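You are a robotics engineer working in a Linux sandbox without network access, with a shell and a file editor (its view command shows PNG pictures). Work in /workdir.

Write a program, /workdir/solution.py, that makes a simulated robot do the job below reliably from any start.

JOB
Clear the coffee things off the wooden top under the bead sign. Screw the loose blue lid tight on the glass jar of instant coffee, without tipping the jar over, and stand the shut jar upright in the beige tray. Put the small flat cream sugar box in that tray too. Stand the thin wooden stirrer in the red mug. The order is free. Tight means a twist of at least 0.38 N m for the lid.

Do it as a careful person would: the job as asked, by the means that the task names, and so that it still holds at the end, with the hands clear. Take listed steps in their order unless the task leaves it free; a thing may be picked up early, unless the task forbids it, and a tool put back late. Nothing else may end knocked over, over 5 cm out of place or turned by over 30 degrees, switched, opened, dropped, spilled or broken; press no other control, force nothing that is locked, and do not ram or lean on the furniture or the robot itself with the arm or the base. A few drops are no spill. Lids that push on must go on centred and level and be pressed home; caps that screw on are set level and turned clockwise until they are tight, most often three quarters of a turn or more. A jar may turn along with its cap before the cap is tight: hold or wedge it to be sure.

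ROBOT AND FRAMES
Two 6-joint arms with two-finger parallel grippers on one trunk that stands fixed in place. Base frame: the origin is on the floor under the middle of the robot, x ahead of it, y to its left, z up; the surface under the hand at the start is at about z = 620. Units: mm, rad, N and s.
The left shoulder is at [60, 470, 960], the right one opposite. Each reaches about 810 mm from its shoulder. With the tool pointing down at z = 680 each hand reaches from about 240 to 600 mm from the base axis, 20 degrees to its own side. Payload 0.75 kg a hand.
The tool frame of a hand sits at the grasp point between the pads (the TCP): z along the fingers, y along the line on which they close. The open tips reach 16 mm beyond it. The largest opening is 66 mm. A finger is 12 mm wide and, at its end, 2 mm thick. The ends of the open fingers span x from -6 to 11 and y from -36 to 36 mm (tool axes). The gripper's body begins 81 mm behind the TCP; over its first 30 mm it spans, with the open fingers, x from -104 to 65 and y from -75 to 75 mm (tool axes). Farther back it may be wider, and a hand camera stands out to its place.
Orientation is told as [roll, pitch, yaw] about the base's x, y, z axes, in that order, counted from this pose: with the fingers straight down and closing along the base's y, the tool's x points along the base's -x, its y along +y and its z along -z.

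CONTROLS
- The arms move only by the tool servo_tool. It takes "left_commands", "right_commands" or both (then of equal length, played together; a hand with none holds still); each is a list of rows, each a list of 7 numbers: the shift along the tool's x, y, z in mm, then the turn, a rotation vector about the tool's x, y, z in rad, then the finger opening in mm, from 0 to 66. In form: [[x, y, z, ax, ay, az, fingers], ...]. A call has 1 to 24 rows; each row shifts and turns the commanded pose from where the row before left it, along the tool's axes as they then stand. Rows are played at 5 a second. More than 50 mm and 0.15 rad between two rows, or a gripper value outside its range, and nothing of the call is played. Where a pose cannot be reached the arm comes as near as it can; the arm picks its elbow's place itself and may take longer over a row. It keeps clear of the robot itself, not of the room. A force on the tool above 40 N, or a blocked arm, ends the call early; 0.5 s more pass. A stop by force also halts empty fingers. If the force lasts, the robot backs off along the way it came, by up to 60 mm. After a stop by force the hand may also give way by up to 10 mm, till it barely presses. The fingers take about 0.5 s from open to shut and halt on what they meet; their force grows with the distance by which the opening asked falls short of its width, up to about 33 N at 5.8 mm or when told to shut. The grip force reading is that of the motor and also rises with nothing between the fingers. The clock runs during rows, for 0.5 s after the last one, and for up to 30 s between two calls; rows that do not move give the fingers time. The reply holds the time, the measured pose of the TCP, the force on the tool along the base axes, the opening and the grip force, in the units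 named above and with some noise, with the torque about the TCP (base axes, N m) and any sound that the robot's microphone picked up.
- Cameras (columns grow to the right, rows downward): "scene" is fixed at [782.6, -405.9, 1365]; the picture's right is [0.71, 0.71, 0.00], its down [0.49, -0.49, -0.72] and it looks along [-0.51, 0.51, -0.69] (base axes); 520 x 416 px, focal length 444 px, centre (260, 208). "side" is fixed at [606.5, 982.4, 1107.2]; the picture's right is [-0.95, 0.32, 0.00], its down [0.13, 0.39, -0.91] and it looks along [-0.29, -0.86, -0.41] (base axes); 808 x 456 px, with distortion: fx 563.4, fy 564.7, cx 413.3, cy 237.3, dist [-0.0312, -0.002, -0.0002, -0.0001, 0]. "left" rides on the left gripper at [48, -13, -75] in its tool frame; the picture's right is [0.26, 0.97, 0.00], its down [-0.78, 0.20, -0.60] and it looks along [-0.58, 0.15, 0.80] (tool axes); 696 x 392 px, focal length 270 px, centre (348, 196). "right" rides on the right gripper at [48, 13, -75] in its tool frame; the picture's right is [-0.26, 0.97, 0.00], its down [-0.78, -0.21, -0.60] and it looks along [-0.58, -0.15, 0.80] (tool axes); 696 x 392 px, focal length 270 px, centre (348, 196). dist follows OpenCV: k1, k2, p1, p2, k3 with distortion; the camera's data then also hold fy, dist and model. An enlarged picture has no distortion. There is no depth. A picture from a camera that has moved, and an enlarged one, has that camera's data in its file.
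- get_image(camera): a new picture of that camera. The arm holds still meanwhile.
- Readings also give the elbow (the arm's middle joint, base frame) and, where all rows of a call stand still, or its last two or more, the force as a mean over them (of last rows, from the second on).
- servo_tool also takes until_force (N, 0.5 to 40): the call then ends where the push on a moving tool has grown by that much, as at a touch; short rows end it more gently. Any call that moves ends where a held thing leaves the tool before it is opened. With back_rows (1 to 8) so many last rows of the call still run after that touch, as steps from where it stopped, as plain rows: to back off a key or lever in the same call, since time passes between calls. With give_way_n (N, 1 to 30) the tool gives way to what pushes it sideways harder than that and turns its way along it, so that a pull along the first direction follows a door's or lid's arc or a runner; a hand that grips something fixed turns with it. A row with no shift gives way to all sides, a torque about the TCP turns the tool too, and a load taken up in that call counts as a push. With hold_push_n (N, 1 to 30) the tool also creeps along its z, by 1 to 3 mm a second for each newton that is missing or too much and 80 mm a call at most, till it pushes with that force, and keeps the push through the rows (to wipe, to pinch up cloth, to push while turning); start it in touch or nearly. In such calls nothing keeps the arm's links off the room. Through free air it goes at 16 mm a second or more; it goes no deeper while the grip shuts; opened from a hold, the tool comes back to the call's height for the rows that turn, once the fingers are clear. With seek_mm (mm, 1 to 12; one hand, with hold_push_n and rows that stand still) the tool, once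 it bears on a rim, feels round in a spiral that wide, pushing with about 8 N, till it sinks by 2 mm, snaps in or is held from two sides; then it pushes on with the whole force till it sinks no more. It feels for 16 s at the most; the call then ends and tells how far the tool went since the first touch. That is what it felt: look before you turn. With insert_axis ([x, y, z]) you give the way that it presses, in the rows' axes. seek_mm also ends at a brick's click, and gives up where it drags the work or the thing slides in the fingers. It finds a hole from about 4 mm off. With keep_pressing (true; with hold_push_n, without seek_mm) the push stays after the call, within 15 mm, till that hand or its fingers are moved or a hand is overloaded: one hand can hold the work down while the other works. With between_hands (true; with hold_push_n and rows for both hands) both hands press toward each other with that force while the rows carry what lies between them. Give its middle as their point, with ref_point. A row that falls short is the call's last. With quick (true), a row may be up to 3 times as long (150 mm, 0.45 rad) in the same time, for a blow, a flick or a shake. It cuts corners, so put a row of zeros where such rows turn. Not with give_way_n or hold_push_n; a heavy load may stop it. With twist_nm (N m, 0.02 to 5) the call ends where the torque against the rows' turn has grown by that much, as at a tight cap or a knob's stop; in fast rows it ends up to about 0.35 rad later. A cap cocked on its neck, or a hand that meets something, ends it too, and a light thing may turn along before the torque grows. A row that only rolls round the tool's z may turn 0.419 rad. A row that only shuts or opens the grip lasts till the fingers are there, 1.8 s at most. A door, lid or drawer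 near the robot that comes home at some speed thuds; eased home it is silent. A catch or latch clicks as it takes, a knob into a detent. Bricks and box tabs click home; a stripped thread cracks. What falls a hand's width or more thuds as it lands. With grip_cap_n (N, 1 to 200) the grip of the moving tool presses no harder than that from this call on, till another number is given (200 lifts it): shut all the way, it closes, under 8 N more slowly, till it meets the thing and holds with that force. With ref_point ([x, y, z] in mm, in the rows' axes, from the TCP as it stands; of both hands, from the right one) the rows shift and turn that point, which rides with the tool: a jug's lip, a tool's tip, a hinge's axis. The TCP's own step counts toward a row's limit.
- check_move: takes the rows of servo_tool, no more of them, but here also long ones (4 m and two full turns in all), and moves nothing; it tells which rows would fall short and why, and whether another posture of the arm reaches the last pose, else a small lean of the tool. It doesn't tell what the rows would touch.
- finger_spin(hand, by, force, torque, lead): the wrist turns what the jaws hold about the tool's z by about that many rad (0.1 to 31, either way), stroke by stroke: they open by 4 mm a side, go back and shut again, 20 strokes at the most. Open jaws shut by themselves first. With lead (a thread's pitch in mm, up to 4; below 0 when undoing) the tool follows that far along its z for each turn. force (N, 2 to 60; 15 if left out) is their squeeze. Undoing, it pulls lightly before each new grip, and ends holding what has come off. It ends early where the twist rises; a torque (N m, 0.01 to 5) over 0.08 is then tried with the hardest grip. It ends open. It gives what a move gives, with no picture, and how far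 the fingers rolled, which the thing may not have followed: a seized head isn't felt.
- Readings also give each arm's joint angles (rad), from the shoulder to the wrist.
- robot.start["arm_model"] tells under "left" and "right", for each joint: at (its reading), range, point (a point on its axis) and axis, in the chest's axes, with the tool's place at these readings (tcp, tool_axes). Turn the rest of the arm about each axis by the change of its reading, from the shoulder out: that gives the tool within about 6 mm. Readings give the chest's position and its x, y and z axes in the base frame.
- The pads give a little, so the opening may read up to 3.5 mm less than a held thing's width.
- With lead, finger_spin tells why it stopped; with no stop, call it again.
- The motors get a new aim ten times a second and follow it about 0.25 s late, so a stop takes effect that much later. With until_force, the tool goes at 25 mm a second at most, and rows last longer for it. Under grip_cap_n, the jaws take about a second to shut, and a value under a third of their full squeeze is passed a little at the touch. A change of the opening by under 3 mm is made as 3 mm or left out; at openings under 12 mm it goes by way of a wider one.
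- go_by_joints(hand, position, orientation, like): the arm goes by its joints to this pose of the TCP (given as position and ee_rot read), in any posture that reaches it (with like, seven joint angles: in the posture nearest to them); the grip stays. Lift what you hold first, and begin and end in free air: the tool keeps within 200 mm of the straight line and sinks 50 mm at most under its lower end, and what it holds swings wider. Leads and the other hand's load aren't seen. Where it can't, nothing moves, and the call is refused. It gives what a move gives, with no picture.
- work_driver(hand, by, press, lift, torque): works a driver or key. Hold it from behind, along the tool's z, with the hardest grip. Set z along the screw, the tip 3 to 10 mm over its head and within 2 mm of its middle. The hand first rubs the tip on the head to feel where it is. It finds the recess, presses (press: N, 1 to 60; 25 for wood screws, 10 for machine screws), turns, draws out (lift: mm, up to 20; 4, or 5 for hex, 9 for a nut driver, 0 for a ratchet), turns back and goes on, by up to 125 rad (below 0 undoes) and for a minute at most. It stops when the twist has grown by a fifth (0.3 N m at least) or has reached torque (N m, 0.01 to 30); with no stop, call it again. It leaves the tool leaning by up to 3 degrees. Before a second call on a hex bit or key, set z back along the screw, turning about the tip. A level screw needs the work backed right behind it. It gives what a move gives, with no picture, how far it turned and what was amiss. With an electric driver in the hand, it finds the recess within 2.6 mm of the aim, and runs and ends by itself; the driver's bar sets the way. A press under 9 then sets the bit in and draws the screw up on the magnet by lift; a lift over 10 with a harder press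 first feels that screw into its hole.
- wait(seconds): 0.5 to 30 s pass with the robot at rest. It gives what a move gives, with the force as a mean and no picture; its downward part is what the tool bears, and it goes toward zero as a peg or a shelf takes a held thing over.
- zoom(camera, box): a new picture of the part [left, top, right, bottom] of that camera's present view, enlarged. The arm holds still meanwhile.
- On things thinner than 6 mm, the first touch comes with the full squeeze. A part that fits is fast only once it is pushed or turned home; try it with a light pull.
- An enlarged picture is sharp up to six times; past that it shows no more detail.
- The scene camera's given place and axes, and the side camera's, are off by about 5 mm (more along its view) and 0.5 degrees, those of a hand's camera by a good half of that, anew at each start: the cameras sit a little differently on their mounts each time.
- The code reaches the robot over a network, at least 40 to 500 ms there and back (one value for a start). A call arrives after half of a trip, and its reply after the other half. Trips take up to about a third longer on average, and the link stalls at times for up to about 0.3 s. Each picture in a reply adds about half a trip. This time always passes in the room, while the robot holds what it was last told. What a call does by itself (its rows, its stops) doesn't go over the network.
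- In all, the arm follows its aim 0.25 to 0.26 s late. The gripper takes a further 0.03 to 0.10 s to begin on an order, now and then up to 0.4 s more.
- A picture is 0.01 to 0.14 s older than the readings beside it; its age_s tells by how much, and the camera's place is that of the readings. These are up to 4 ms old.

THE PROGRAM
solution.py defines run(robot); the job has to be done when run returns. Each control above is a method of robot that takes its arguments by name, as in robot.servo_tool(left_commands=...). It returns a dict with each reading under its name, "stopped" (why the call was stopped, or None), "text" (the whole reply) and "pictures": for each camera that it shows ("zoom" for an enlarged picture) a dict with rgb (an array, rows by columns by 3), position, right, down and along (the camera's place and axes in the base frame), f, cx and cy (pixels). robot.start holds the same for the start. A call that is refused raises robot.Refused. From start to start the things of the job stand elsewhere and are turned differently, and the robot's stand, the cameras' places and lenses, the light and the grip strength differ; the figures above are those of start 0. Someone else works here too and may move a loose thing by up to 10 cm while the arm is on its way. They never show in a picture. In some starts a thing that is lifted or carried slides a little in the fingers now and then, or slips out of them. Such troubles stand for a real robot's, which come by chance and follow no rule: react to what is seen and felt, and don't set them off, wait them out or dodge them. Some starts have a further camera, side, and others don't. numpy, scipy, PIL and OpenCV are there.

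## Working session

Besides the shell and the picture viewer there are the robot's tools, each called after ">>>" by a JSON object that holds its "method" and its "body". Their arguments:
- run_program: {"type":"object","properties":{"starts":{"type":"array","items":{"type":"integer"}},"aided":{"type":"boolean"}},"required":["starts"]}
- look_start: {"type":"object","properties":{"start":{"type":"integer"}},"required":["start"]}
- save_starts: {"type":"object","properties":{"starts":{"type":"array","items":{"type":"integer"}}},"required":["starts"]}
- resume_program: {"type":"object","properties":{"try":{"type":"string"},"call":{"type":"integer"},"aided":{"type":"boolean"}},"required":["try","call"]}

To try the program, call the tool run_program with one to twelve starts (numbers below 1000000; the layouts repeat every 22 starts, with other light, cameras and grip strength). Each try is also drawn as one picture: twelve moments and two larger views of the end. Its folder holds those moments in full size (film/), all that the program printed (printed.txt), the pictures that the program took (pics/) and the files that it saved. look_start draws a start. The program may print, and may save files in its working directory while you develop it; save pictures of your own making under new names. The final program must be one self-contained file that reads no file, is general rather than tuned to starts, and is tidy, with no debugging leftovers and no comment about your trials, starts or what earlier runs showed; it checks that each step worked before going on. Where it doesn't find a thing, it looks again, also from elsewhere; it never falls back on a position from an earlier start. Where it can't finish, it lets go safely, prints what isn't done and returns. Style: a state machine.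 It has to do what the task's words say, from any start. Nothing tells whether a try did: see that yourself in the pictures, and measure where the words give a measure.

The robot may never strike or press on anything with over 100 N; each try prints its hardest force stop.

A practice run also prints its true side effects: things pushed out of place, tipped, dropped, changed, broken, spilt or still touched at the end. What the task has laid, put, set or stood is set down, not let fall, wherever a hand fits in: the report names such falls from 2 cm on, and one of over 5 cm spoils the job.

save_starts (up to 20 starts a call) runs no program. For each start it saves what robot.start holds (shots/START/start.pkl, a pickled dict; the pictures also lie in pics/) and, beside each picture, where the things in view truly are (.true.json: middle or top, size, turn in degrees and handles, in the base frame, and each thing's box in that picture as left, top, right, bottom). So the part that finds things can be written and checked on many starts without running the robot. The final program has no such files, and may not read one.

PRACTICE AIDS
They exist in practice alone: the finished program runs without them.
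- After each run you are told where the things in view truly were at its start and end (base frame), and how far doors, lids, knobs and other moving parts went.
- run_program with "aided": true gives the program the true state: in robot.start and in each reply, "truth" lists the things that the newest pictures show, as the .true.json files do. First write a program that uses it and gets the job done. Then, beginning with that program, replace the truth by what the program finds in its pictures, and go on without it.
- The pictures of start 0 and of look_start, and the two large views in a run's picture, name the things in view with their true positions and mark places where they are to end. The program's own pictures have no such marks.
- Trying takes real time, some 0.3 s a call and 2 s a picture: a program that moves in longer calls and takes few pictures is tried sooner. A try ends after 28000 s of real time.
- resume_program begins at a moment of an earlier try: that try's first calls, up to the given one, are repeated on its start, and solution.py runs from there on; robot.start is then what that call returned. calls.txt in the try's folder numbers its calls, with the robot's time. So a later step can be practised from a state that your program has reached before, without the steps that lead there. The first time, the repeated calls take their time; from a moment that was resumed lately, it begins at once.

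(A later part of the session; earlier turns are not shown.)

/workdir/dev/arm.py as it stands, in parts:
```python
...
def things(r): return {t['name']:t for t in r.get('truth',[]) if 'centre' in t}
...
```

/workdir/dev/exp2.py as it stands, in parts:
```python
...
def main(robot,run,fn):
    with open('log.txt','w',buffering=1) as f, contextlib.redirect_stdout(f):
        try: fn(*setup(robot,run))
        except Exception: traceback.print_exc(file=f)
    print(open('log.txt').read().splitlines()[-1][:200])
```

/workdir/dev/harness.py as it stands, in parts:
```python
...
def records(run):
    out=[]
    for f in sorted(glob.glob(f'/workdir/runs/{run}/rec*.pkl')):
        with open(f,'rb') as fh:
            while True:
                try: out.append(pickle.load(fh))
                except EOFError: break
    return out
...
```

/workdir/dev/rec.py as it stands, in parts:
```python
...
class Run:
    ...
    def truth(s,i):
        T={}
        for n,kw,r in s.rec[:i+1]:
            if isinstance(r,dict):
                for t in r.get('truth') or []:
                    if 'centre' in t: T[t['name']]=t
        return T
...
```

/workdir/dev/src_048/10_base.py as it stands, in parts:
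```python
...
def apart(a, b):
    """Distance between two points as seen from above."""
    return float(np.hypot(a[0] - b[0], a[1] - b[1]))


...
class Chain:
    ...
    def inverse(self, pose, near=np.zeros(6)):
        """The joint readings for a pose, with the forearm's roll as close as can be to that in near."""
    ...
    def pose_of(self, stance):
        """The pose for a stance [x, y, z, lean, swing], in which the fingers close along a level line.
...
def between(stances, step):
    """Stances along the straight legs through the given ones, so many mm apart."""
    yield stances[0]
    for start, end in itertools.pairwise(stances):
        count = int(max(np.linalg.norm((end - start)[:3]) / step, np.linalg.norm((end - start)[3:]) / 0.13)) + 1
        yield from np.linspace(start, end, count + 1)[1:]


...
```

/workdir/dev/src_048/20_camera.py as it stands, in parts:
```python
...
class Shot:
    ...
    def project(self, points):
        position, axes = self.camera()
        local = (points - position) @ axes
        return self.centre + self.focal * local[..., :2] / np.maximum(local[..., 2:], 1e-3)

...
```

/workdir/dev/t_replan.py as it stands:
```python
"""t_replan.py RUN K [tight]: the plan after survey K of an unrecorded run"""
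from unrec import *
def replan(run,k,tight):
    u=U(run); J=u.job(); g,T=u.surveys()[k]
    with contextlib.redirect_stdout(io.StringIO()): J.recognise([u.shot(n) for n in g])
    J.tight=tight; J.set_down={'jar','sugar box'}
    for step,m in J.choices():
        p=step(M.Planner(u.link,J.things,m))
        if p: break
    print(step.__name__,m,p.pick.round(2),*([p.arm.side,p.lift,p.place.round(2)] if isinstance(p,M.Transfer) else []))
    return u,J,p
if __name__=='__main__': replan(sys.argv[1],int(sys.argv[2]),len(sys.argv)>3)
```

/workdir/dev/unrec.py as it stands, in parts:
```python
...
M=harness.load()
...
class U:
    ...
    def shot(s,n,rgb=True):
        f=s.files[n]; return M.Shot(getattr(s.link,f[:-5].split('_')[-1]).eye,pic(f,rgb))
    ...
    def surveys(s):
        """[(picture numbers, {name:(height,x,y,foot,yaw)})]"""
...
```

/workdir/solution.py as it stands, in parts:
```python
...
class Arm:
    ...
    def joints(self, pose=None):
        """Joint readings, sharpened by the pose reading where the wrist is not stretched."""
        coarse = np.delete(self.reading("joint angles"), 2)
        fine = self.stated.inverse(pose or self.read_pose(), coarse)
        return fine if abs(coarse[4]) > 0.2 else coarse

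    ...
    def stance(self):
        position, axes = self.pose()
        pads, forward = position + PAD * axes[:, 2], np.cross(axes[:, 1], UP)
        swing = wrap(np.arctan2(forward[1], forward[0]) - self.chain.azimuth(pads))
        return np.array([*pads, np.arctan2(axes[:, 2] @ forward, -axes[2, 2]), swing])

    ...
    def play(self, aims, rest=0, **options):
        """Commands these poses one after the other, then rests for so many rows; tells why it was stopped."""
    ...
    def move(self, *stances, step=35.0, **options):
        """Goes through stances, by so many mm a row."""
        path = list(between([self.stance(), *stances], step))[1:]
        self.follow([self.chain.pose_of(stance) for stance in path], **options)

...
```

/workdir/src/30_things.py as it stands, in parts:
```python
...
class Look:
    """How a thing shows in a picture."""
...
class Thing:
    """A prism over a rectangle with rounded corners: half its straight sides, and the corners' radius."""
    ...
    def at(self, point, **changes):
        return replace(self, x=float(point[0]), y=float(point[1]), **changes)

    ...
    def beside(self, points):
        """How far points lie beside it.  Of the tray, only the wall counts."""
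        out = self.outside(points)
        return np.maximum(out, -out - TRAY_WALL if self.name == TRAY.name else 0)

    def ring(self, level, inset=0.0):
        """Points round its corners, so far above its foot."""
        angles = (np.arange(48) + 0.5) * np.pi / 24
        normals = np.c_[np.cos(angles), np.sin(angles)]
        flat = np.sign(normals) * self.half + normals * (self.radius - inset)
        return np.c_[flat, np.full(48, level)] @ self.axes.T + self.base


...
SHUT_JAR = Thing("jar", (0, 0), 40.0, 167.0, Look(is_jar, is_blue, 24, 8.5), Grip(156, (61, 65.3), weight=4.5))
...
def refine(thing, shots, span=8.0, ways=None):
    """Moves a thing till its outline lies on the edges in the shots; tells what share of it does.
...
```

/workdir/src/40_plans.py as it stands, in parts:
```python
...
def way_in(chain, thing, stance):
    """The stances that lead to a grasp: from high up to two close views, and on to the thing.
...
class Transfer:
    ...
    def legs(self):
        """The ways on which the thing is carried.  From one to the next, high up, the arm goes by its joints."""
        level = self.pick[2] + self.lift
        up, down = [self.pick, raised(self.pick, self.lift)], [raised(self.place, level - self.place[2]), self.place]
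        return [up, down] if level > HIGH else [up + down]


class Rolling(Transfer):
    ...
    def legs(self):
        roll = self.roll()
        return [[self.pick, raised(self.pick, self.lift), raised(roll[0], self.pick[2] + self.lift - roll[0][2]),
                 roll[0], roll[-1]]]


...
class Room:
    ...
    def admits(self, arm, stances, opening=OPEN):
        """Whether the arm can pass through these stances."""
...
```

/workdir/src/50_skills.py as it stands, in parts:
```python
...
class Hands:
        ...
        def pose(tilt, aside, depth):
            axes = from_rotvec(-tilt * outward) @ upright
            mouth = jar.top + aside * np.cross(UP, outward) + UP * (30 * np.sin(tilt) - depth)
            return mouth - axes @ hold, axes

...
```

View /workdir/dev/t.png

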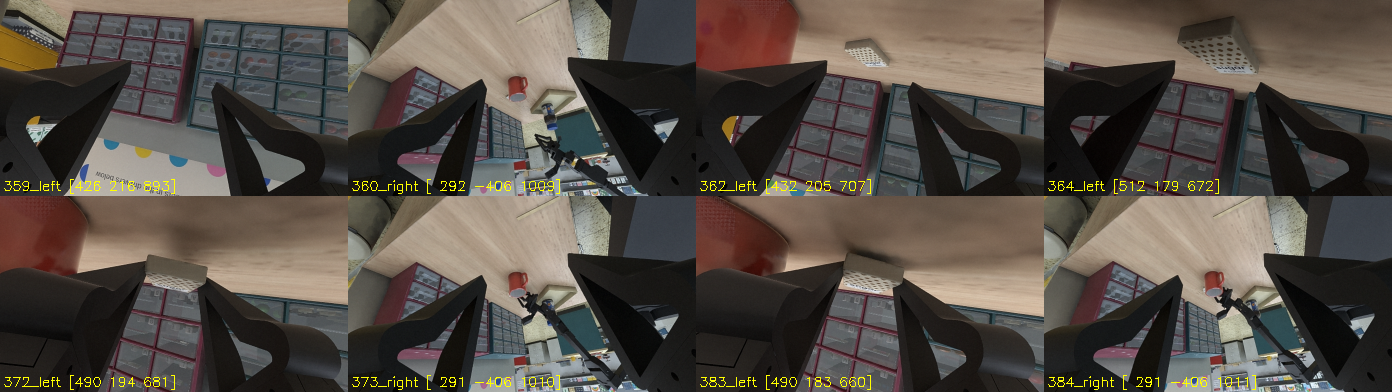

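```bash
cd /workdir/dev && ls ../runs/059_start81 | head -20; cat ../runs/059_start81/pics/372_left.json | tr -d '\n ' | cut -c1-400; echo; grep -n "" ../runs/059_start81/calls.txt | sed -n 318,352p | awk '{printf "%s:%s:%s ", $1,$2,substr($4,1,3)}'; echo; cat > /tmp/x.py <<'E'
import sys; sys.path.insert(0,'/workdir/dev')
from t_replan import *
u,J,p=replan('059_start81',5,True)
for n in (359,362,364,372,383):
    pos,ax=u.pose(n); sh=u.shot(n,False); print(n,(pos+10*ax[:,2]).round(1),'z',ax[:,2],'y',ax[:,1],sh.joints)
q=np.zeros(6); ch=p.arm.chain
for s in M.between(M.way_in(ch,p.thing,p.pick)+p.legs()[0],60):
    q=ch.inverse(ch.pose_of(s),q); print(s,q)
E
python3 /tmp/x.py
```

```text
cal.pkl
calls.txt
film
film.png
pics
printed.txt
solution.py
surveys.pkl
{"position":[490.4,193.8,680.8],"right":[0.3835,0.9113,-0.1497],"down":[0.1307,0.1069,0.9857],"along":[0.9142,-0.3975,-0.0782],"f":270.2,"cx":348.0,"cy":196.0,"age_s":0.106}

318:318:451.9:get 319:319:452.2:get 320:320:454.4:ser 321:321:454.6:get 322:322:456.6:ser 323:323:456.9:get 324:324:457.9:ser 325:325:459.4:ser 326:326:462.3:ser 327:327:463.5:ser 328:328:464.6:ser 329:329:466.1:ser 330:330:466.3:get 331:331:466.6:get 332:332:472.3:ser 333:333:473.6:ser 334:334:474.7:ser 335:335:475.8:ser 336:336:481.3:ser 337:337:486.8:ser 338:338:492.3:ser 339:339:496.5:ser 340:340:496.7:get 341:341:497.0:get 342:342:498.5:ser 343:343:502.8:ser 344:344:504.1:ser 345:345:506.6:ser 346:346:509.2:go_ 347:347:511.8:go_ 348:348:513.3:ser 349:349:515.6:go_ 350:350:516.8:ser 351:351:519.1:go_ 352:352:520.2:ser 
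box_relay 10.0 [603.22 160.83 629.5    0.85   0.22] left 34 [350.   125.   629.5    0.85  -1.52]
359 [518.3 190.7 872.5] z [ 0.7  -0.24 -0.67] y [0.32 0.95 0.  ] [ 0.64  0.38  1.94 -1.49  0.28  1.65]
362 [535.2 186.7 700.1] z [ 0.77 -0.24 -0.59] y [0.3  0.95 0.01] [ 0.64  0.9   1.84  0.51 -0.52 -0.31]
364 [616.  167.1 664.7] z [ 0.78 -0.2  -0.6 ] y [0.27 0.96 0.03] [ 0.59  1.13  1.39  0.78 -0.33 -0.62]
372 [586.9 153.2 671.9] z [ 0.69 -0.39 -0.61] y [0.5  0.87 0.01] [ 0.55  1.06  1.53  0.06 -0.31 -0.1 ]
383 [586.9 141.4 652.5] z [ 0.69 -0.4  -0.6 ] y [0.51 0.86 0.01] [ 0.57  1.13  1.47  0.08 -0.33 -0.12]
[521.11 185.92 880.     0.85   0.22] [ 0.64  0.37  1.93 -1.51  0.28  1.66]
[521.11 185.92 831.4    0.85   0.22] [ 0.64  0.49  1.94 -2.04  0.31  2.21]
[521.11 185.92 782.8    0.85   0.22] [ 0.64  0.62  1.94 -2.37  0.38  2.55]
[521.11 185.92 734.2    0.85   0.22] [ 0.64  0.76  1.9  -2.54  0.46  2.74]
[521.11 185.92 685.6    0.85   0.22] [ 0.64  0.9   1.84 -2.64  0.53  2.84]
[562.16 173.37 670.05   0.85   0.22] [ 0.62  1.01  1.63 -2.53  0.44  2.71]
[603.22 160.83 654.5    0.85   0.22] [ 0.59  1.13  1.39 -2.32  0.35  2.48]
[603.22 160.83 647.5    0.85   0.22] [ 0.59  1.15  1.38 -2.33  0.35  2.5 ]
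[603.22 160.83 629.5    0.85   0.22] [ 0.59  1.2   1.34 -2.36  0.36  2.53]
[603.22 160.83 629.5    0.85   0.22] [ 0.59  1.2   1.34 -2.36  0.36  2.53]
[603.22 160.83 663.5    0.85   0.22] [ 0.59  1.1   1.41 -2.3   0.34  2.46]
[585.13 158.27 663.5    0.85   0.1 ] [ 0.57  1.06  1.51 -2.81  0.34  2.85]
[567.05 155.71 663.5    0.85  -0.03] [ 0.55  1.04  1.58 -0.1  -0.28  0.02]
[548.96 153.15 663.5    0.85  -0.15] [ 0.52  1.02  1.64 -0.44 -0.33  0.22]
[530.87 150.59 663.5    0.85  -0.28] [ 0.5   1.01  1.67 -0.71 -0.4   0.35]
[512.78 148.03 663.5    0.85  -0.4 ] [ 0.47  1.    1.69 -0.95 -0.46  0.44]
[494.7  145.47 663.5    0.85  -0.53] [ 0.45  1.    1.7  -1.15 -0.53  0.51]
[476.61 142.91 663.5    0.85  -0.65] [ 0.44  1.    1.69 -1.34 -0.59  0.56]
[458.52 140.35 663.5    0.85  -0.77] [ 0.43  1.01  1.68 -1.51 -0.66  0.59]
[440.44 137.79 663.5    0.85  -0.9 ] [ 0.43  1.02  1.65 -1.67 -0.73  0.62]
[422.35 135.24 663.5    0.85  -1.02] [ 0.43  1.03  1.61 -1.81 -0.8   0.64]
[404.26 132.68 663.5    0.85  -1.15] [ 0.45  1.04  1.57 -1.94 -0.87  0.65]
[386.17 130.12 663.5    0.85  -1.27] [ 0.47  1.06  1.53 -2.05 -0.95  0.65]
[368.09 127.56 663.5    0.85  -1.4 ] [ 0.5   1.08  1.48 -2.15 -1.02  0.64]
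[350.   125.   663.5    0.85  -1.52] [ 0.53  1.09  1.42 -2.25 -1.1   0.62]
[350.   125.   629.5    0.85  -1.52] [ 0.53  1.19  1.36 -2.24 -1.08  0.6 ]
```

```bash
cd /workdir/dev && cat > /tmp/x.py <<'E'
import sys; sys.path.insert(0,'/workdir/dev')
from t_replan import *
u,J,p=replan('059_start74',5,True)
ims=[]
for n in [n for n in u.ns if 346<=n<=383]:
    sh=u.shot(n); pos,ax=u.pose(n); pads=pos+10*ax[:,2]
    if sh.eye.arm.side=='left': print(n,pads.round(1),'z',ax[:,2],sh.joints)
    if n>362:
        im=sh.rgb.copy()
        for t in (J.things['sugar box'],p.target):
            for q in sh.project(t.ring(t.height if t.height<20 else 0)): cv2.circle(im,tuple(q.round().astype(int).clip(-9,999).tolist()),1,(0,255,0),-1)
        cv2.putText(im,str(n),(3,385),0,.6,(255,255,0)); ims.append(im)
ims=ims[-6:]; ims+=[ims[0]*0]*(-len(ims)%2)
cv2.imwrite('t.png',np.vstack([np.hstack(ims[i:i+2]) for i in range(0,len(ims),2)])[...,::-1])
print(J.things['sugar box'].beside(p.target.base)-40,J.things['tray'].beside(p.target.base)-40)
E
rm -f t.png; python3 /tmp/x.py; python3 - <<'E'
import sys,glob,os; sys.path.insert(0,'/workdir/dev')
import harness,numpy as np
for p in sorted(glob.glob('/workdir/runs/057_*'))+sorted(glob.glob('/workdir/runs/048_*')):
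    run=os.path.basename(p); T={}; o=[]; shut=False
    for n,kw,r in harness.records(run):
        if not isinstance(r,dict): continue
        for x in r.get('truth') or []:
            if 'centre' in x: T[x['name']]=x
        if n=='get_image' and kw['camera']=='right' and 'lid' in T and 'coffee jar' in T:
            j,l=np.array(T['coffee jar']['centre']),np.array(T['lid']['centre'])
            if j[2]>735 and abs(l[2]-j[2]-72.5)<3: o.append(T['coffee jar']['tilt'])
    print(run[4:],o,end=' ')
E
```

```text
jar_to_tray 12.0 [374.74 115.22 763.     0.     0.  ] left 58 [289.87 339.97 767.     0.     0.  ]
353 [357.5 135.7 874.8] z [-0.01  0.01 -1.  ] [ 0.83  0.41  1.59  0.08  1.15 -0.01]
356 [359.7 133.8 847.4] z [-0.  0. -1.] [ 0.83  0.46  1.62  0.08  1.07 -0.01]
358 [358.6 133.2 794.8] z [-0. -0. -1.] [ 0.83  0.55  1.66  0.08  0.93 -0.01]
364 [375.3 115.9 819.1] z [-0.01  0.01 -1.  ] [0.83 0.58 1.52 0.08 1.06 0.01]
366 [291.1 338.  820.9] z [-0. -0. -1.] [ 0.5   0.03  2.4   0.09  0.71 -0.01]
368 [291.1 338.1 820.9] z [-0. -0. -1.] [ 0.5   0.03  2.4   0.09  0.71 -0.01]
372 [289.2 341.3 790.2] z [-0. -0. -1.] [ 0.49  0.12  2.44  0.09  0.58 -0.02]
13.160600255288045 12.000000000000028
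start46 [0] start56 [0] start57 [1] start58 [1] start60 [1] start61 [1] start62 [1, 1] start63 [1] start64 [1] start65 [1] start66 [1] start72 [1] start12 [1] start13 [0] start14 [] start16 [0] start17 [0] start18 [1] start19 [1] start2 [0] start20 [0] start21 [0] 
```

View /workdir/dev/t.png

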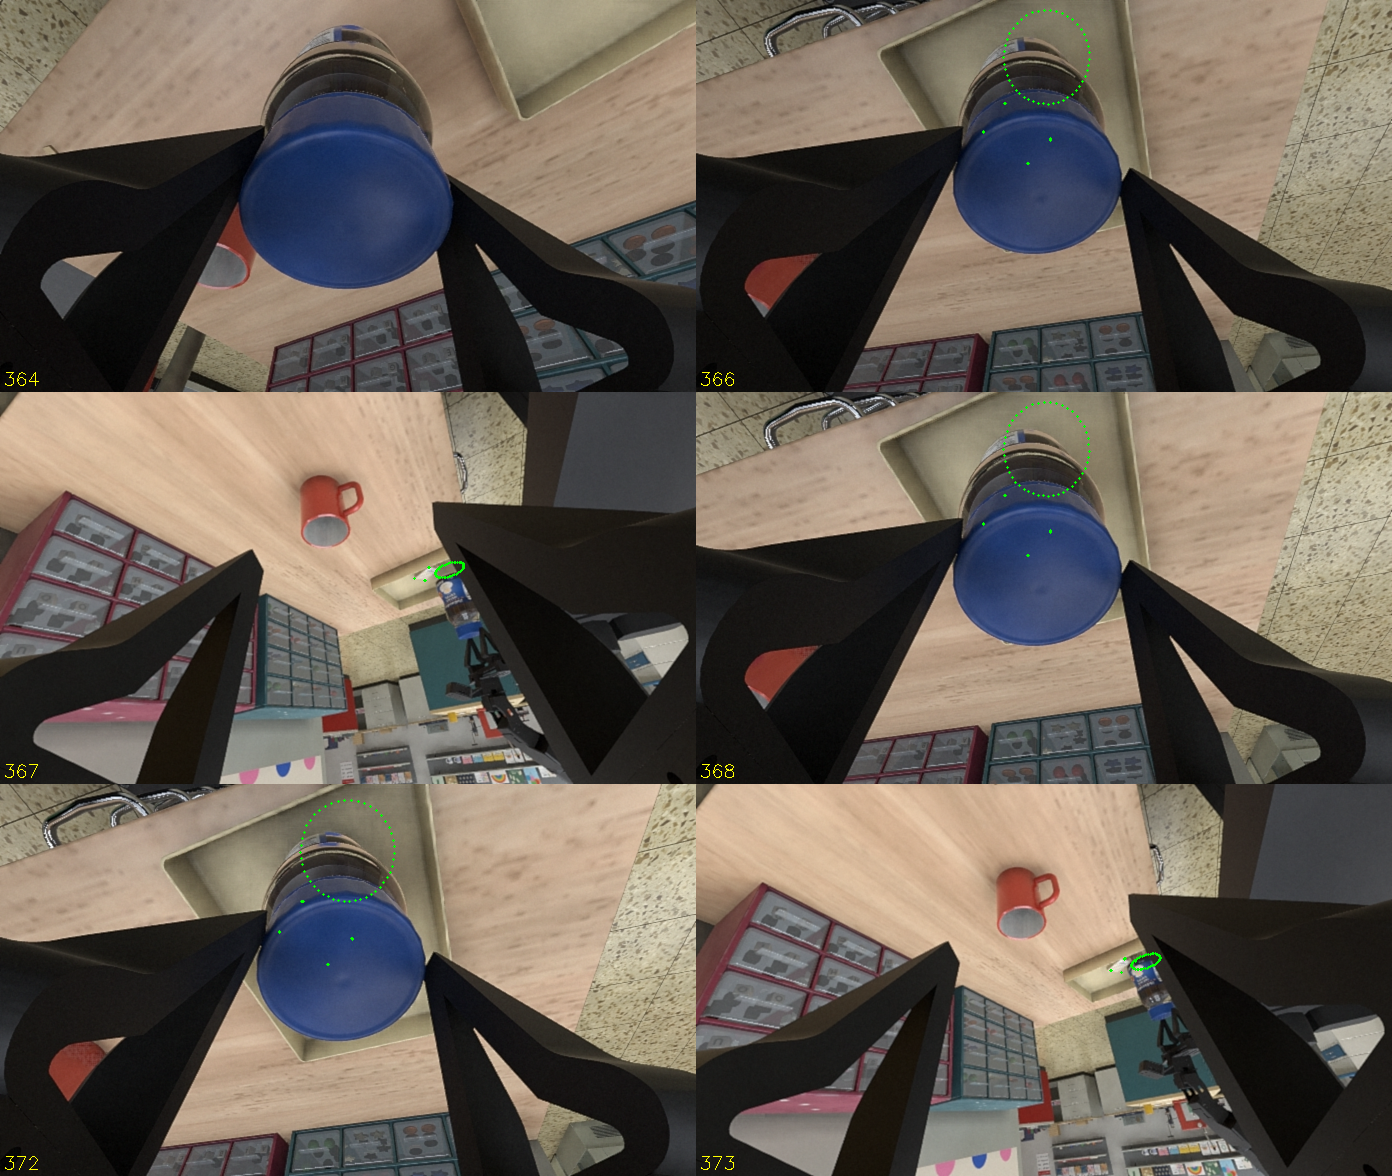

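```bash
cd /workdir/dev
cat exp2.py; cat > t_lean.py <<'E'
"""t_lean.py RUN..: offset between the shut jar's body and its lid in all surveys"""
from unrec import *
for run in sys.argv[1:]:
    u=U(run); out=[]
    for g,T in u.surveys():
        if T.get('jar',[0])[0]!=167: continue
        S=[u.shot(n) for n in g]; jar=M.SHUT_JAR.at(T['jar'][1:3],foot=T['jar'][3]); o=[]
        for lo,hi,r in ((5,105,39),(5,60,39)):
            body=M.Thing('b',(0,0),r,hi-lo,M.Look(M.is_jar,M.is_jar,hi-lo)).at(jar.base,foot=jar.foot+lo)
            q,b=M.refine(body,S,20); o.append(f"{M.apart(b.base,jar.base):.0f}q{q*10:.0f}")
        out.append(('T' if jar.foot>620 else '')+'/'.join(o))
    print(run[4:],' '.join(out),flush=True)
E
python3 t_lean.py 059_start74 059_start81 $(sed -n 1,10p /tmp/l) > /tmp/a.txt & python3 t_lean.py $(sed -n 11,22p /tmp/l) > /tmp/b.txt; wait; cat /tmp/a.txt /tmp/b.txt | cut -c1-130
```

```text
"""Experiments resumed from a run of which only the pictures were kept."""
import sys; sys.path.insert(0,'/workdir/dev')
import unrec, harness, numpy as np, cv2, contextlib, traceback, pickle
M=unrec.M
def setup(robot,run):
    u=unrec.U(run); J=u.job(); rob=harness.Robot(robot); J.link.robot,J.link.reply=rob,rob.start
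    for a in J.link.arms:
        a.command=a.read_pose(); a.opening=0.0 if a.reading('grip_force')>3 else 66.0
    return J,rob
def main(robot,run,fn):
    with open('log.txt','w',buffering=1) as f, contextlib.redirect_stdout(f):
        try: fn(*setup(robot,run))
        except Exception: traceback.print_exc(file=f)
    print(open('log.txt').read().splitlines()[-1][:200])
start74 4q6/3q4 2q6/2q4 T5q4/10q2 T5q4/10q2 T13q3/22q3
start81 2q6/2q4 1q6/3q4 T2q6/1q5 T1q5/1q4 T1q5/0q4 T1q6/1q5
start12 1q6/1q5 2q6/1q5 T1q6/1q5
start13 1q6/2q4 1q6/2q4 T1q6/1q5 T1q6/1q5
start14 0q7/0q5 2q7/2q5
start16 2q6/2q5 1q6/2q5 T0q6/1q4 T1q5/1q4
start17 0q6/1q5 0q6/1q4 T3q5/2q4 T3q5/3q4 T3q5/2q4
start18 1q6/1q4 1q6/1q4 1q6/1q4 T2q6/2q4 T1q5/2q4
start19 3q6/3q4 2q6/2q5 T7q7/7q6 T7q7/7q6
start2 2q6/3q5 3q6/3q5 T3q6/2q5 T2q5/3q5
start20 0q6/1q5 0q7/1q5 T1q7/1q6 T0q7/1q6
start21 1q6/2q5 2q7/4q5 T2q6/2q5 T1q6/2q5 T2q6/2q5 T2q5/2q5
start44 1q5/6q4 1q5/4q4 1q5/6q4 T1q6/1q5 T2q5/2q5 T2q6/1q5 T2q6/2q5 T2q6/1q5 T2q6/1q5 T1q6/0q5 T1q6/1q5 T2q6/1q5 T1q6/1q5 T1q6/1q5
start45 3q6/3q5 3q6/4q5 1q6/1q5 T1q6/1q5 T2q6/2q5 T1q5/2q5 T1q6/1q5 T2q5/2q5
start47 2q6/3q4 1q6/2q4 T2q6/2q5 T2q6/1q5
start48 1q6/2q5 1q6/2q5 T1q6/1q5 T1q6/2q5 T2q6/2q5 T2q6/2q5 T2q6/2q5
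start49 2q6/2q5 2q6/2q5 T1q6/0q6 T1q6/1q6
start50 
start51 2q6/2q5 1q6/1q5 T1q6/1q5 T1q5/1q5
start52 2q6/2q5 2q6/2q5 T3q4/20q3 T3q4/16q3
start53 1q6/2q5 2q6/2q5 T0q6/0q5 T0q6/0q5 T1q6/1q5
start54 2q6/2q5 1q6/2q4 T2q5/2q4 T2q5/2q4 T2q5/3q4 T2q5/3q4 T2q5/2q4 T2q5/3q4
start55 2q5/2q5 1q5/2q5 1q5/1q5 T3q5/8q4 T3q5/7q4 T3q5/7q4 T3q5/7q4
start59 1q6/2q4 2q5/2q4 T1q7/1q6 T2q7/1q6 T2q7/1q6 T2q7/1q5
```

```bash
cd /workdir/dev && cat > e_flip.py <<'E'
"""resume 059_start81 call 328: the carry that needs a wrist flip"""
import exp2, numpy as np
M=exp2.M
def fn(J,rob):
    arm=J.link.left; arm.opening=0.0
    def show(t): print(t,arm.stance().round(2),arm.joints().round(2),J.link.reply['time_s'],J.link.reply['stopped'],'|',J.link.reply['text'][:330].replace('\n',' / '),[(k,v['centre']) for k,v in rob.truth.items() if k=='finished work tray'])
    show('start')
    arm.move(np.array([350,125,663.5,.85,-1.52]),step=20); show('carry')
    arm.play([],rest=3); show('rest')
    arm.play([],rest=10); show('rest')
    print('end')
def run(robot): exp2.main(robot,'059_start81',fn)
E
printf "import sys; sys.path.insert(0,'/workdir/dev')\nfrom e_flip import run\n" > ../solution.py; python3 -c "import e_flip"
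```

```text
(no output)
```

>>> {"method": "resume_program", "body": {"try": "059_start81", "call": 328, "aided": true}}

```text
start 81: the program ran to its end; ended at 471 s after 3 calls; force stops 0; side effects: sugar0 is still touched; picture: runs/060_start81/film.png
truly, at the start (base frame, mm): coffee jar middle [338.0, 171.0, 701.0], turned -80.0 degrees; wooden stirrer middle [304.0, -173.0, 622.0], turned -4.0 degrees; staff mug0 top [512.0, 64.0, 626.0], turned -155.0 degrees; finished work tray top [432.0, 394.0, 622.0], turned -137.0 degrees; sugar box middle [594.0, 161.0, 626.0], turned 112.0 degrees; lid middle [310.0, 60.0, 633.0], turned -90.0 degrees; finished work tray middle [432.0, 394.0, 640.0], turned -137.0 degrees; mug middle [495.0, 56.0, 668.0], turned -155.0 degrees; star charm middle [787.0, 329.0, 853.0], turned -88.0 degrees; star charm middle [785.0, 365.0, 853.0], turned 148.0 degrees; round bead middle [787.0, 267.0, 860.0], turned 165.0 degrees; button middle [787.0, 427.0, 853.0], turned -105.0 degrees; round bead middle [787.0, 233.0, 860.0], turned -71.0 degrees; button middle [787.0, 461.0, 853.0], turned 131.0 degrees; button middle [787.0, 330.0, 780.0], turned -156.0 degrees
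truly, at the end (base frame, mm): coffee jar middle [476.0, 432.0, 705.0], turned -67.0 degrees; wooden stirrer middle [304.0, -173.0, 622.0], turned -4.0 degrees; staff mug0 top [512.0, 64.0, 626.0], turned -155.0 degrees; finished work tray top [432.0, 394.0, 622.0], turned -137.0 degrees; sugar box middle [583.0, 151.0, 673.0], turned 66.0 degrees; mug middle [495.0, 56.0, 668.0], turned -155.0 degrees; top plan chest drawer middle [509.0, 180.0, 532.0], slid to 0.0 (shut 0.0, open 613.0); letter E bead middle [787.0, 94.0, 713.0], turned -62.0 degrees; button middle [787.0, 233.0, 707.0], turned 153.0 degrees; letter A bead middle [787.0, 94.0, 640.0], turned -62.0 degrees; round bead middle [787.0, 233.0, 641.0], turned 85.0 degrees; button middle [787.0, 267.0, 707.0], turned 29.0 degrees; round bead middle [787.0, 267.0, 641.0], turned -39.0 degrees; letter L bead middle [787.0, 94.0, 786.0], turned -62.0 degrees; star charm middle [785.0, 232.0, 780.0], turned -139.0 degrees; letter G bead middle [787.0, 31.0, 713.0], turned -98.0 degrees
truly, parts that move: capsule machine crank turns from 0 (shut) to 1110 (open) degrees: 0 at the start, 0 to 0 on the way, 0 at the end; top plan chest drawer slides from 0 (shut) to 613 (open) mm: 0 at the start, 0 to 0 on the way, 0 at the end; second plan chest drawer slides from 0 (shut) to 613 (open) mm: -0 at the start, -0 to -0 on the way, -0 at the end; third plan chest drawer slides from 0 (shut) to 613 (open) mm: 0 at the start, 0 to 0 on the way, 0 at the end
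end
```

```bash
cd /workdir; ls; wc -l src/*.py; cut -c1-600 runs/060_start81/log.txt | head -40
```

```text
dev
pics
rec
runs
shots
solution.py
src
start0
  342 src/10_base.py
  171 src/20_camera.py
  371 src/30_things.py
  335 src/40_plans.py
  313 src/50_skills.py
  162 src/60_job.py
 1694 total
start [609.   159.87 663.25   0.86   0.21] [ 0.59  1.11  1.39 -2.31  0.34  2.46] 464.6 None | time_s: 464.6 / left_position: [606.2, 164.0, 674.4] / left_ee_rot: [0.103, -0.899, -0.401] / left_force: [12.7, -6.8, -13.0] / left_ft_torque: [-0.09, 0.39, -0.08] / left_grip_width: 40.6 / left_grip_force: 5.9 / left_joint angles: [0.59, 1.115, 0.0, 1.384, -2.314, 0.34, 2.463] / left_elbow: [306.0, 306.1, 1039.0] / right_position: [319.4, -335. []
carry [581.45 154.35 678.53   0.85   0.02] [ 0.56  1.02  1.54 -3.05  0.31  3.02] 466.7 None | time_s: 466.7 / left_position: [578.3, 153.6, 690.8] / left_ee_rot: [0.08, -0.892, -0.625] / left_force: [12.3, -9.3, -14.9] / left_ft_torque: [-0.12, -0.18, 0.08] / left_grip_width: 40.6 / left_grip_force: 6.1 / left_joint angles: [0.557, 1.019, 0.0, 1.541, -3.054, 0.314, 3.014] / left_elbow: [303.1, 317.9, 1066.1] / left hand out of reach, appr []
rest [580.85 154.9  678.32   0.85   0.02] [ 0.56  1.02  1.55 -3.06  0.31  3.02] 468.0 None | time_s: 468.0 / left_position: [577.7, 154.1, 690.6] / left_ee_rot: [0.08, -0.89, -0.627] / left_force: [11.7, -9.0, -13.5] / left_mean force: [13.1, -9.41, -14.76] / left_ft_torque: [-0.07, -0.04, 0.09] / left_grip_width: 40.6 / left_grip_force: 6.0 / left_joint angles: [0.557, 1.018, 0.0, 1.545, -3.056, 0.314, 3.014] / left_elbow: [302.9, 319.1 []
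rest [580.75 155.1  678.72   0.85   0.02] [ 0.56  1.02  1.55 -3.06  0.31  3.02] 470.7 None | time_s: 470.7 / left_position: [577.6, 154.3, 691.0] / left_ee_rot: [0.08, -0.89, -0.627] / left_force: [9.5, -7.7, -12.4] / left_mean force: [11.56, -8.18, -13.59] / left_ft_torque: [-0.06, -0.05, 0.07] / left_grip_width: 40.6 / left_grip_force: 6.2 / left_joint angles: [0.557, 1.016, 0.0, 1.546, -3.056, 0.314, 3.014] / left_elbow: [302.9, 319.1 []
end
```

```bash
cd /workdir; cat src/10_base.py
```

```text
"""Clears the coffee things off the wooden top.

The robot first photographs the top with both hand cameras, calibrates its arms on these pictures and finds the
things.  A state machine then screws the lid on the jar (the left hand turns, the right one wedges the jar), stands
the jar in the tray, lays the sugar box beside it and stands the stirrer in the mug.  Units: mm, rad, N.
"""
import contextlib
import itertools
from collections import Counter
from dataclasses import dataclass, replace
from functools import cached_property

import cv2
import numpy as np
from scipy.spatial.transform import Rotation

TABLE = 620.0                       # height of the wooden top
UP = np.array([0.0, 0.0, 1.0])
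OPEN = 66.0                         # widest finger opening
TIP = 16.0                          # the fingertips reach this far beyond the TCP
PAD = 10.0                          # and the middle of the pads this far


class Setback(Exception):
    """A step did not go as planned; the state machine looks again and decides anew."""


# ---------------------------------------------------------------------------------------------------- geometry

def rot_x(a):
    c, s = np.cos(a), np.sin(a)
    return np.array([[1, 0, 0], [0, c, -s], [0, s, c]])


def rot_y(a):
    c, s = np.cos(a), np.sin(a)
    return np.array([[c, 0, s], [0, 1, 0], [-s, 0, c]])


def rot_z(a):
    c, s = np.cos(a), np.sin(a)
    return np.array([[c, -s, 0], [s, c, 0], [0, 0, 1]])


def from_rotvec(vector):
    return Rotation.from_rotvec(vector).as_matrix()


def to_rotvec(matrix):
    return Rotation.from_matrix(matrix).as_rotvec()


def wrap(angle):
    return (angle + np.pi) % (2 * np.pi) - np.pi


def unit(vectors):
    return vectors / np.linalg.norm(vectors, axis=-1, keepdims=True)


def heading(angle):
    return np.array([np.cos(angle), np.sin(angle), 0.0])


def at_height(point, z):
    return np.array([point[0], point[1], z], float)


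def apart(a, b):
    """Distance between two points as seen from above."""
    return float(np.hypot(a[0] - b[0], a[1] - b[1]))


DOWN = np.diag([-1.0, 1.0, -1.0])   # tool axes with the fingers straight down


def tool_axes(roll, pitch, yaw):
    return rot_z(yaw) @ rot_y(pitch) @ rot_x(roll) @ DOWN


# -------------------------------------------------------------------------------------------------------- arms

class Chain:
    """Kinematics of one arm, from its joint readings q.  A pose is (position, axes) of the TCP.

    The error holds the six joints' offsets from their readings, the shoulder's shift and the tilt of its stand.
    """
    UPPER, CRANK, FORE, HAND = np.hypot(60, 300), np.arctan2(60, 300), 300.0, 199.7
    FLANGE = np.array([[0.0, 0, 1], [0, 1, 0], [-1, 0, 0]])
    LOWEST = np.array([-2.9, -1.7, 0.1, -2.85, -1.7, -2.9])       # joint ranges with room for friction
    HIGHEST = np.array([2.9, 1.215, 3.0, 2.85, 2.05, 2.9])
    REACH = 563.0                                                 # of the wrist, from the shoulder

    def __init__(self, side, error=np.zeros(11)):
        self.sign = 1 if side == "right" else -1
        self.offset = error[:6]
        self.shoulder = np.array([60.0, -470.0 * self.sign, 960.0]) + error[6:9]
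        self.stand = from_rotvec([*error[9:], 0])

    def links(self, q):
        """The pose at q, and a point on the axis and the axis of each joint."""
        q = q + self.offset
        waist = self.stand @ rot_z(self.sign * q[0])
        upper = waist @ rot_y(q[1])
        fore = upper @ rot_y(q[2] - np.pi / 2)
        bent = fore @ rot_x(self.sign * q[3])
        hand = bent @ rot_y(q[4]) @ rot_x(self.sign * q[5])
        elbow = self.shoulder + upper @ [60, 0, 300]
        wrist = elbow + fore[:, 0] * self.FORE
        points = np.array([self.shoulder, self.shoulder, elbow, wrist, wrist, wrist])
        axes = np.array([self.sign * waist[:, 2], upper[:, 1], fore[:, 1], self.sign * fore[:, 0], bent[:, 1],
                         self.sign * hand[:, 0]])
        return (wrist + hand[:, 0] * self.HAND, hand @ self.FLANGE), points, axes

    def forward(self, q):
        return self.links(q)[0]

    def inverse(self, pose, near=np.zeros(6)):
        """The joint readings for a pose, with the forearm's roll as close as can be to that in near."""
        position, axes = self.stand.T @ (pose[0] - self.shoulder), self.stand.T @ pose[1]
        wrist = position - self.HAND * axes[:, 2]
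        azimuth, out = np.arctan2(wrist[1], wrist[0]), np.hypot(wrist[0], wrist[1])
        cos = min(1.0, (wrist @ wrist - self.UPPER ** 2 - self.FORE ** 2) / (2 * self.UPPER * self.FORE))
        bend = np.arccos(cos)
        rise = np.arctan2(out, wrist[2]) - np.arctan2(self.FORE * np.sin(bend), self.UPPER + self.FORE * cos)
        m = (rot_z(azimuth) @ rot_y(rise + bend - np.pi / 2)).T @ axes @ self.FLANGE.T
        roll = self.sign * np.arctan2(m[1, 0], -m[2, 0])
        if abs(wrap(roll + np.pi) - near[3]) < abs(roll - near[3]):
            roll = wrap(roll + np.pi)
        m = rot_x(self.sign * roll).T @ m
        return np.array([self.sign * azimuth, rise - self.CRANK, bend + self.CRANK, roll,
                         np.arctan2(-m[2, 0], m[0, 0]), self.sign * np.arctan2(-m[1, 2], m[1, 1])]) - self.offset

    def stretch(self, pose):
        return np.linalg.norm(pose[0] - self.HAND * pose[1][:, 2] - self.shoulder)

    def allows(self, pose, q, spare):
        """Whether the arm reaches a pose with so many mm to spare, its joints in range and its wrist bent."""
        in_range = np.minimum(q - self.LOWEST, self.HIGHEST - q).min() > spare / 500
        return self.stretch(pose) + spare <= self.REACH and in_range and abs(q[4]) > 0.15

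    def strain(self, stance):
        """How unwelcome a stance is: the hand should lean little, but a stretched arm moves badly."""
        return abs(stance[3]) + max(0.0, self.stretch(self.pose_of(stance)) - 500) / 60

    def azimuth(self, point):
        return np.arctan2(point[1] - self.shoulder[1], point[0] - self.shoulder[0])

    def pose_of(self, stance):
        """The pose for a stance [x, y, z, lean, swing], in which the fingers close along a level line.

        x, y and z give the middle of the pads; lean tips the fingers forward from straight down, and swing turns
        that forward direction away from the line that leads out from the shoulder.
        """
        axes = rot_z(self.azimuth(stance) + stance[4]) @ rot_y(-stance[3]) @ DOWN
        return stance[:3] - PAD * axes[:, 2], axes

    def forward_of(self, stance):
        return heading(self.azimuth(stance) + stance[4])


def between(stances, step):
    """Stances along the straight legs through the given ones, so many mm apart."""
    yield stances[0]
    for start, end in itertools.pairwise(stances):
        count = int(max(np.linalg.norm((end - start)[:3]) / step, np.linalg.norm((end - start)[3:]) / 0.13)) + 1
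        yield from np.linspace(start, end, count + 1)[1:]


def raised(stance, height):
    return stance + [0, 0, height, 0, 0]


def shifted(stance, shift):
    return stance + [*shift, 0, 0]


class Link:
    """The robot with its newest readings and both arms."""

    def __init__(self, robot):
        self.robot, self.reply = robot, robot.start
        self.left, self.right = Arm(self, "left"), Arm(self, "right")
        self.arms = (self.left, self.right)

    def call(self, tool, **arguments):
        """Runs a tool that gives readings and tells why it was stopped, if it was."""
        try:
            self.reply = getattr(self.robot, tool)(**arguments)
        except self.robot.Refused as refusal:
            raise Setback(f"{tool} was refused: {refusal}") from refusal
        if self.reply["stopped"]:
            for arm in self.arms:
                arm.command, arm.lead, arm.load = arm.read_pose(), np.zeros(6), 0.0
        return self.reply["stopped"]


class Arm:
    """One arm, driven to true poses in spite of its faulty readings, soft joints and friction."""
    STIFFNESS = np.array([43, 265, 227, 10.4, 37, 10.4])          # N m / rad

    def __init__(self, link, side):
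        self.link, self.side = link, side
        self.stated = Chain(side)           # the arm as its servo and its readings take it to be
        self.chain = Chain(side)            # the arm as it is
        self.command = self.read_pose()     # the pose that the servo aims at, in its own terms
        self.lead = np.zeros(6)             # how far that aim runs ahead of the joints to overcome friction
        self.bias = np.zeros((2, 6))        # learnt part of the joints' lag, when rising and when falling
        self.load = 0.0                     # downward force to exert; below zero, a weight to bear
        self.opening = OPEN
        self.eye = Eye(self, link.robot.start["pictures"][side])

    def reading(self, name):
        return np.array(self.link.reply[f"{self.side}_{name}"], float)

    def read_pose(self):
        return self.reading("position"), tool_axes(*self.reading("ee_rot"))

    def joints(self, pose=None):
        """Joint readings, sharpened by the pose reading where the wrist is not stretched."""
        coarse = np.delete(self.reading("joint angles"), 2)
        fine = self.stated.inverse(pose or self.read_pose(), coarse)
        return fine if abs(coarse[4]) > 0.2 else coarse

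    def pose(self):
        return self.chain.forward(self.joints())

    def stance(self):
        position, axes = self.pose()
        pads, forward = position + PAD * axes[:, 2], np.cross(axes[:, 1], UP)
        swing = wrap(np.arctan2(forward[1], forward[0]) - self.chain.azimuth(pads))
        return np.array([*pads, np.arctan2(axes[:, 2] @ forward, -axes[2, 2]), swing])

    def width(self):
        return float(self.reading("grip_width"))

    def lag(self, q):
        """By how much the joints come to rest beyond their aim, after rising and after falling."""
        points = self.chain.links(q)[1]
        out = apart(points[3], points[0]) - 330
        return self.bias + [[-0.0025, 0.002 + 2e-5 * out, -0.003, -0.002, -0.004, -0.003],
                            [0.0025, 0.033 + 5e-5 * out, 0.011, 0.002, 0.005, 0.003]]

    def aim(self, q):
        """The pose to command so that the joints rest at q and the tool exerts its load."""
        (position, _), points, axes = self.chain.links(q)
        torques = np.cross(axes, position - points) @ UP * -self.load / 1000
        return self.stated.forward(q + self.lead + torques / self.STIFFNESS)

    def play(self, aims, rest=0, **options):
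        """Commands these poses one after the other, then rests for so many rows; tells why it was stopped."""
        rows = []
        for position, axes in aims:
            shift, turn = position - self.command[0], to_rotvec(self.command[1].T @ axes)
            count = int(max(np.linalg.norm(shift) / 49, np.linalg.norm(turn) / 0.148)) + 1
            for i in range(count):
                frame = self.command[1] @ from_rotvec(turn * i / count)
                rows.append([*(frame.T @ shift / count).tolist(), *(turn / count).tolist(), self.opening])
            self.command = position, axes
        rows += [[0, 0, 0, 0, 0, 0, self.opening]] * rest
        for first in range(0, len(rows), 24):
            stopped = self.link.call("servo_tool", **{f"{self.side}_commands": rows[first:first + 24]}, **options)
            if stopped:
                return stopped
        return None

    def follow(self, poses, rest=0, free=True):
        """Goes through true poses.  In free air it also learns from where the joints end."""
        passed, aims, trend = self.joints(), [], np.zeros(6)
        for pose in poses:
            q = self.chain.inverse(pose, passed)
            moves = np.abs(q - passed) > 0.0007
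            trend = np.where(moves, np.sign(q - passed), trend)
            rising, falling = self.lag(q)
            self.lead = np.where(moves, np.where(trend > 0, -rising, -falling), self.lead)
            passed = np.where(moves, q, passed)
            aims.append(self.aim(q))
        stopped = self.play(aims, rest)
        if stopped:
            raise Setback(f"the {self.side} arm was stopped: {stopped}")
        if free:
            miss = np.clip(self.joints() - q, -0.006, 0.006)
            self.bias = np.clip(self.bias + 0.5 * miss * [trend > 0, trend < 0], -0.008, 0.008)

    def line(self, pose, step=35.0, **options):
        """Goes straight to a pose, by so many mm a row."""
        position, axes = self.pose()
        shift, turn = pose[0] - position, to_rotvec(axes.T @ pose[1])
        count = int(max(np.linalg.norm(shift) / step, np.linalg.norm(turn) / 0.11)) + 1
        self.follow([(position + shift * t, axes @ from_rotvec(turn * t)) for t in np.arange(1, count + 1) / count],
                    **options)

    def move(self, *stances, step=35.0, **options):
        """Goes through stances, by so many mm a row."""
        path = list(between([self.stance(), *stances], step))[1:]
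        self.follow([self.chain.pose_of(stance) for stance in path], **options)

    def settle(self, pose, tolerance=1.0, tries=5):
        """Corrects the last millimetres till the TCP rests at the pose."""
        for _ in range(tries):
            if np.abs(self.pose()[0] - pose[0]).max() < tolerance:
                break
            self.follow([pose], rest=1)

    def press(self, poses, load, **options):
        """Goes through true poses while bearing on something with a load; tells why it was stopped."""
        q, aims = self.joints(), []
        for pose, self.load in zip(poses, np.broadcast_to(load, len(poses))):
            q = self.chain.inverse(pose, q)
            aims.append(self.aim(q))
        return self.play(aims, **options)

    def jump(self, pose):
        """Goes by the joints to a pose, through free air, in stages that keep the tool from dipping."""
        start, end = self.joints(), self.chain.inverse(pose)
        lowest = min(self.pose()[0][2], pose[0][2])
        for q in np.linspace(start, end, int(np.abs(end - start)[:5].max() / 0.8) + 2)[1:]:
            passing = self.chain.forward(q)[0]
            q[1] -= max(lowest - passing[2], 0) / apart(passing, self.chain.shoulder)
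            position, axes = self.stated.forward(q)
            try:
                stopped = self.link.call("go_by_joints", hand=self.side, position=position.tolist(),
                                         orientation=Rotation.from_matrix(axes @ DOWN).as_euler("xyz").tolist(),
                                         like=np.insert(q, 2, 0).tolist())
            except Setback:
                self.follow([self.chain.forward(step) for step in np.linspace(self.joints(), q, 13)[1:]], rest=1)
                continue
            if stopped:
                raise Setback(f"the {self.side} arm was stopped: {stopped}")
            self.command, self.lead = (position, axes), q - self.joints()

    def go(self, stance):
        self.jump(self.chain.pose_of(stance))

    def grip(self, opening, force=200):
        """Moves the fingers, which press no harder than force, and gives their width."""
        self.opening = float(opening)
        self.play([], rest=3, grip_cap_n=force)
        return self.width()

    def shoot(self):
        return Shot(self.eye, self.link.robot.get_image(camera=self.side)["pictures"][self.side])
```

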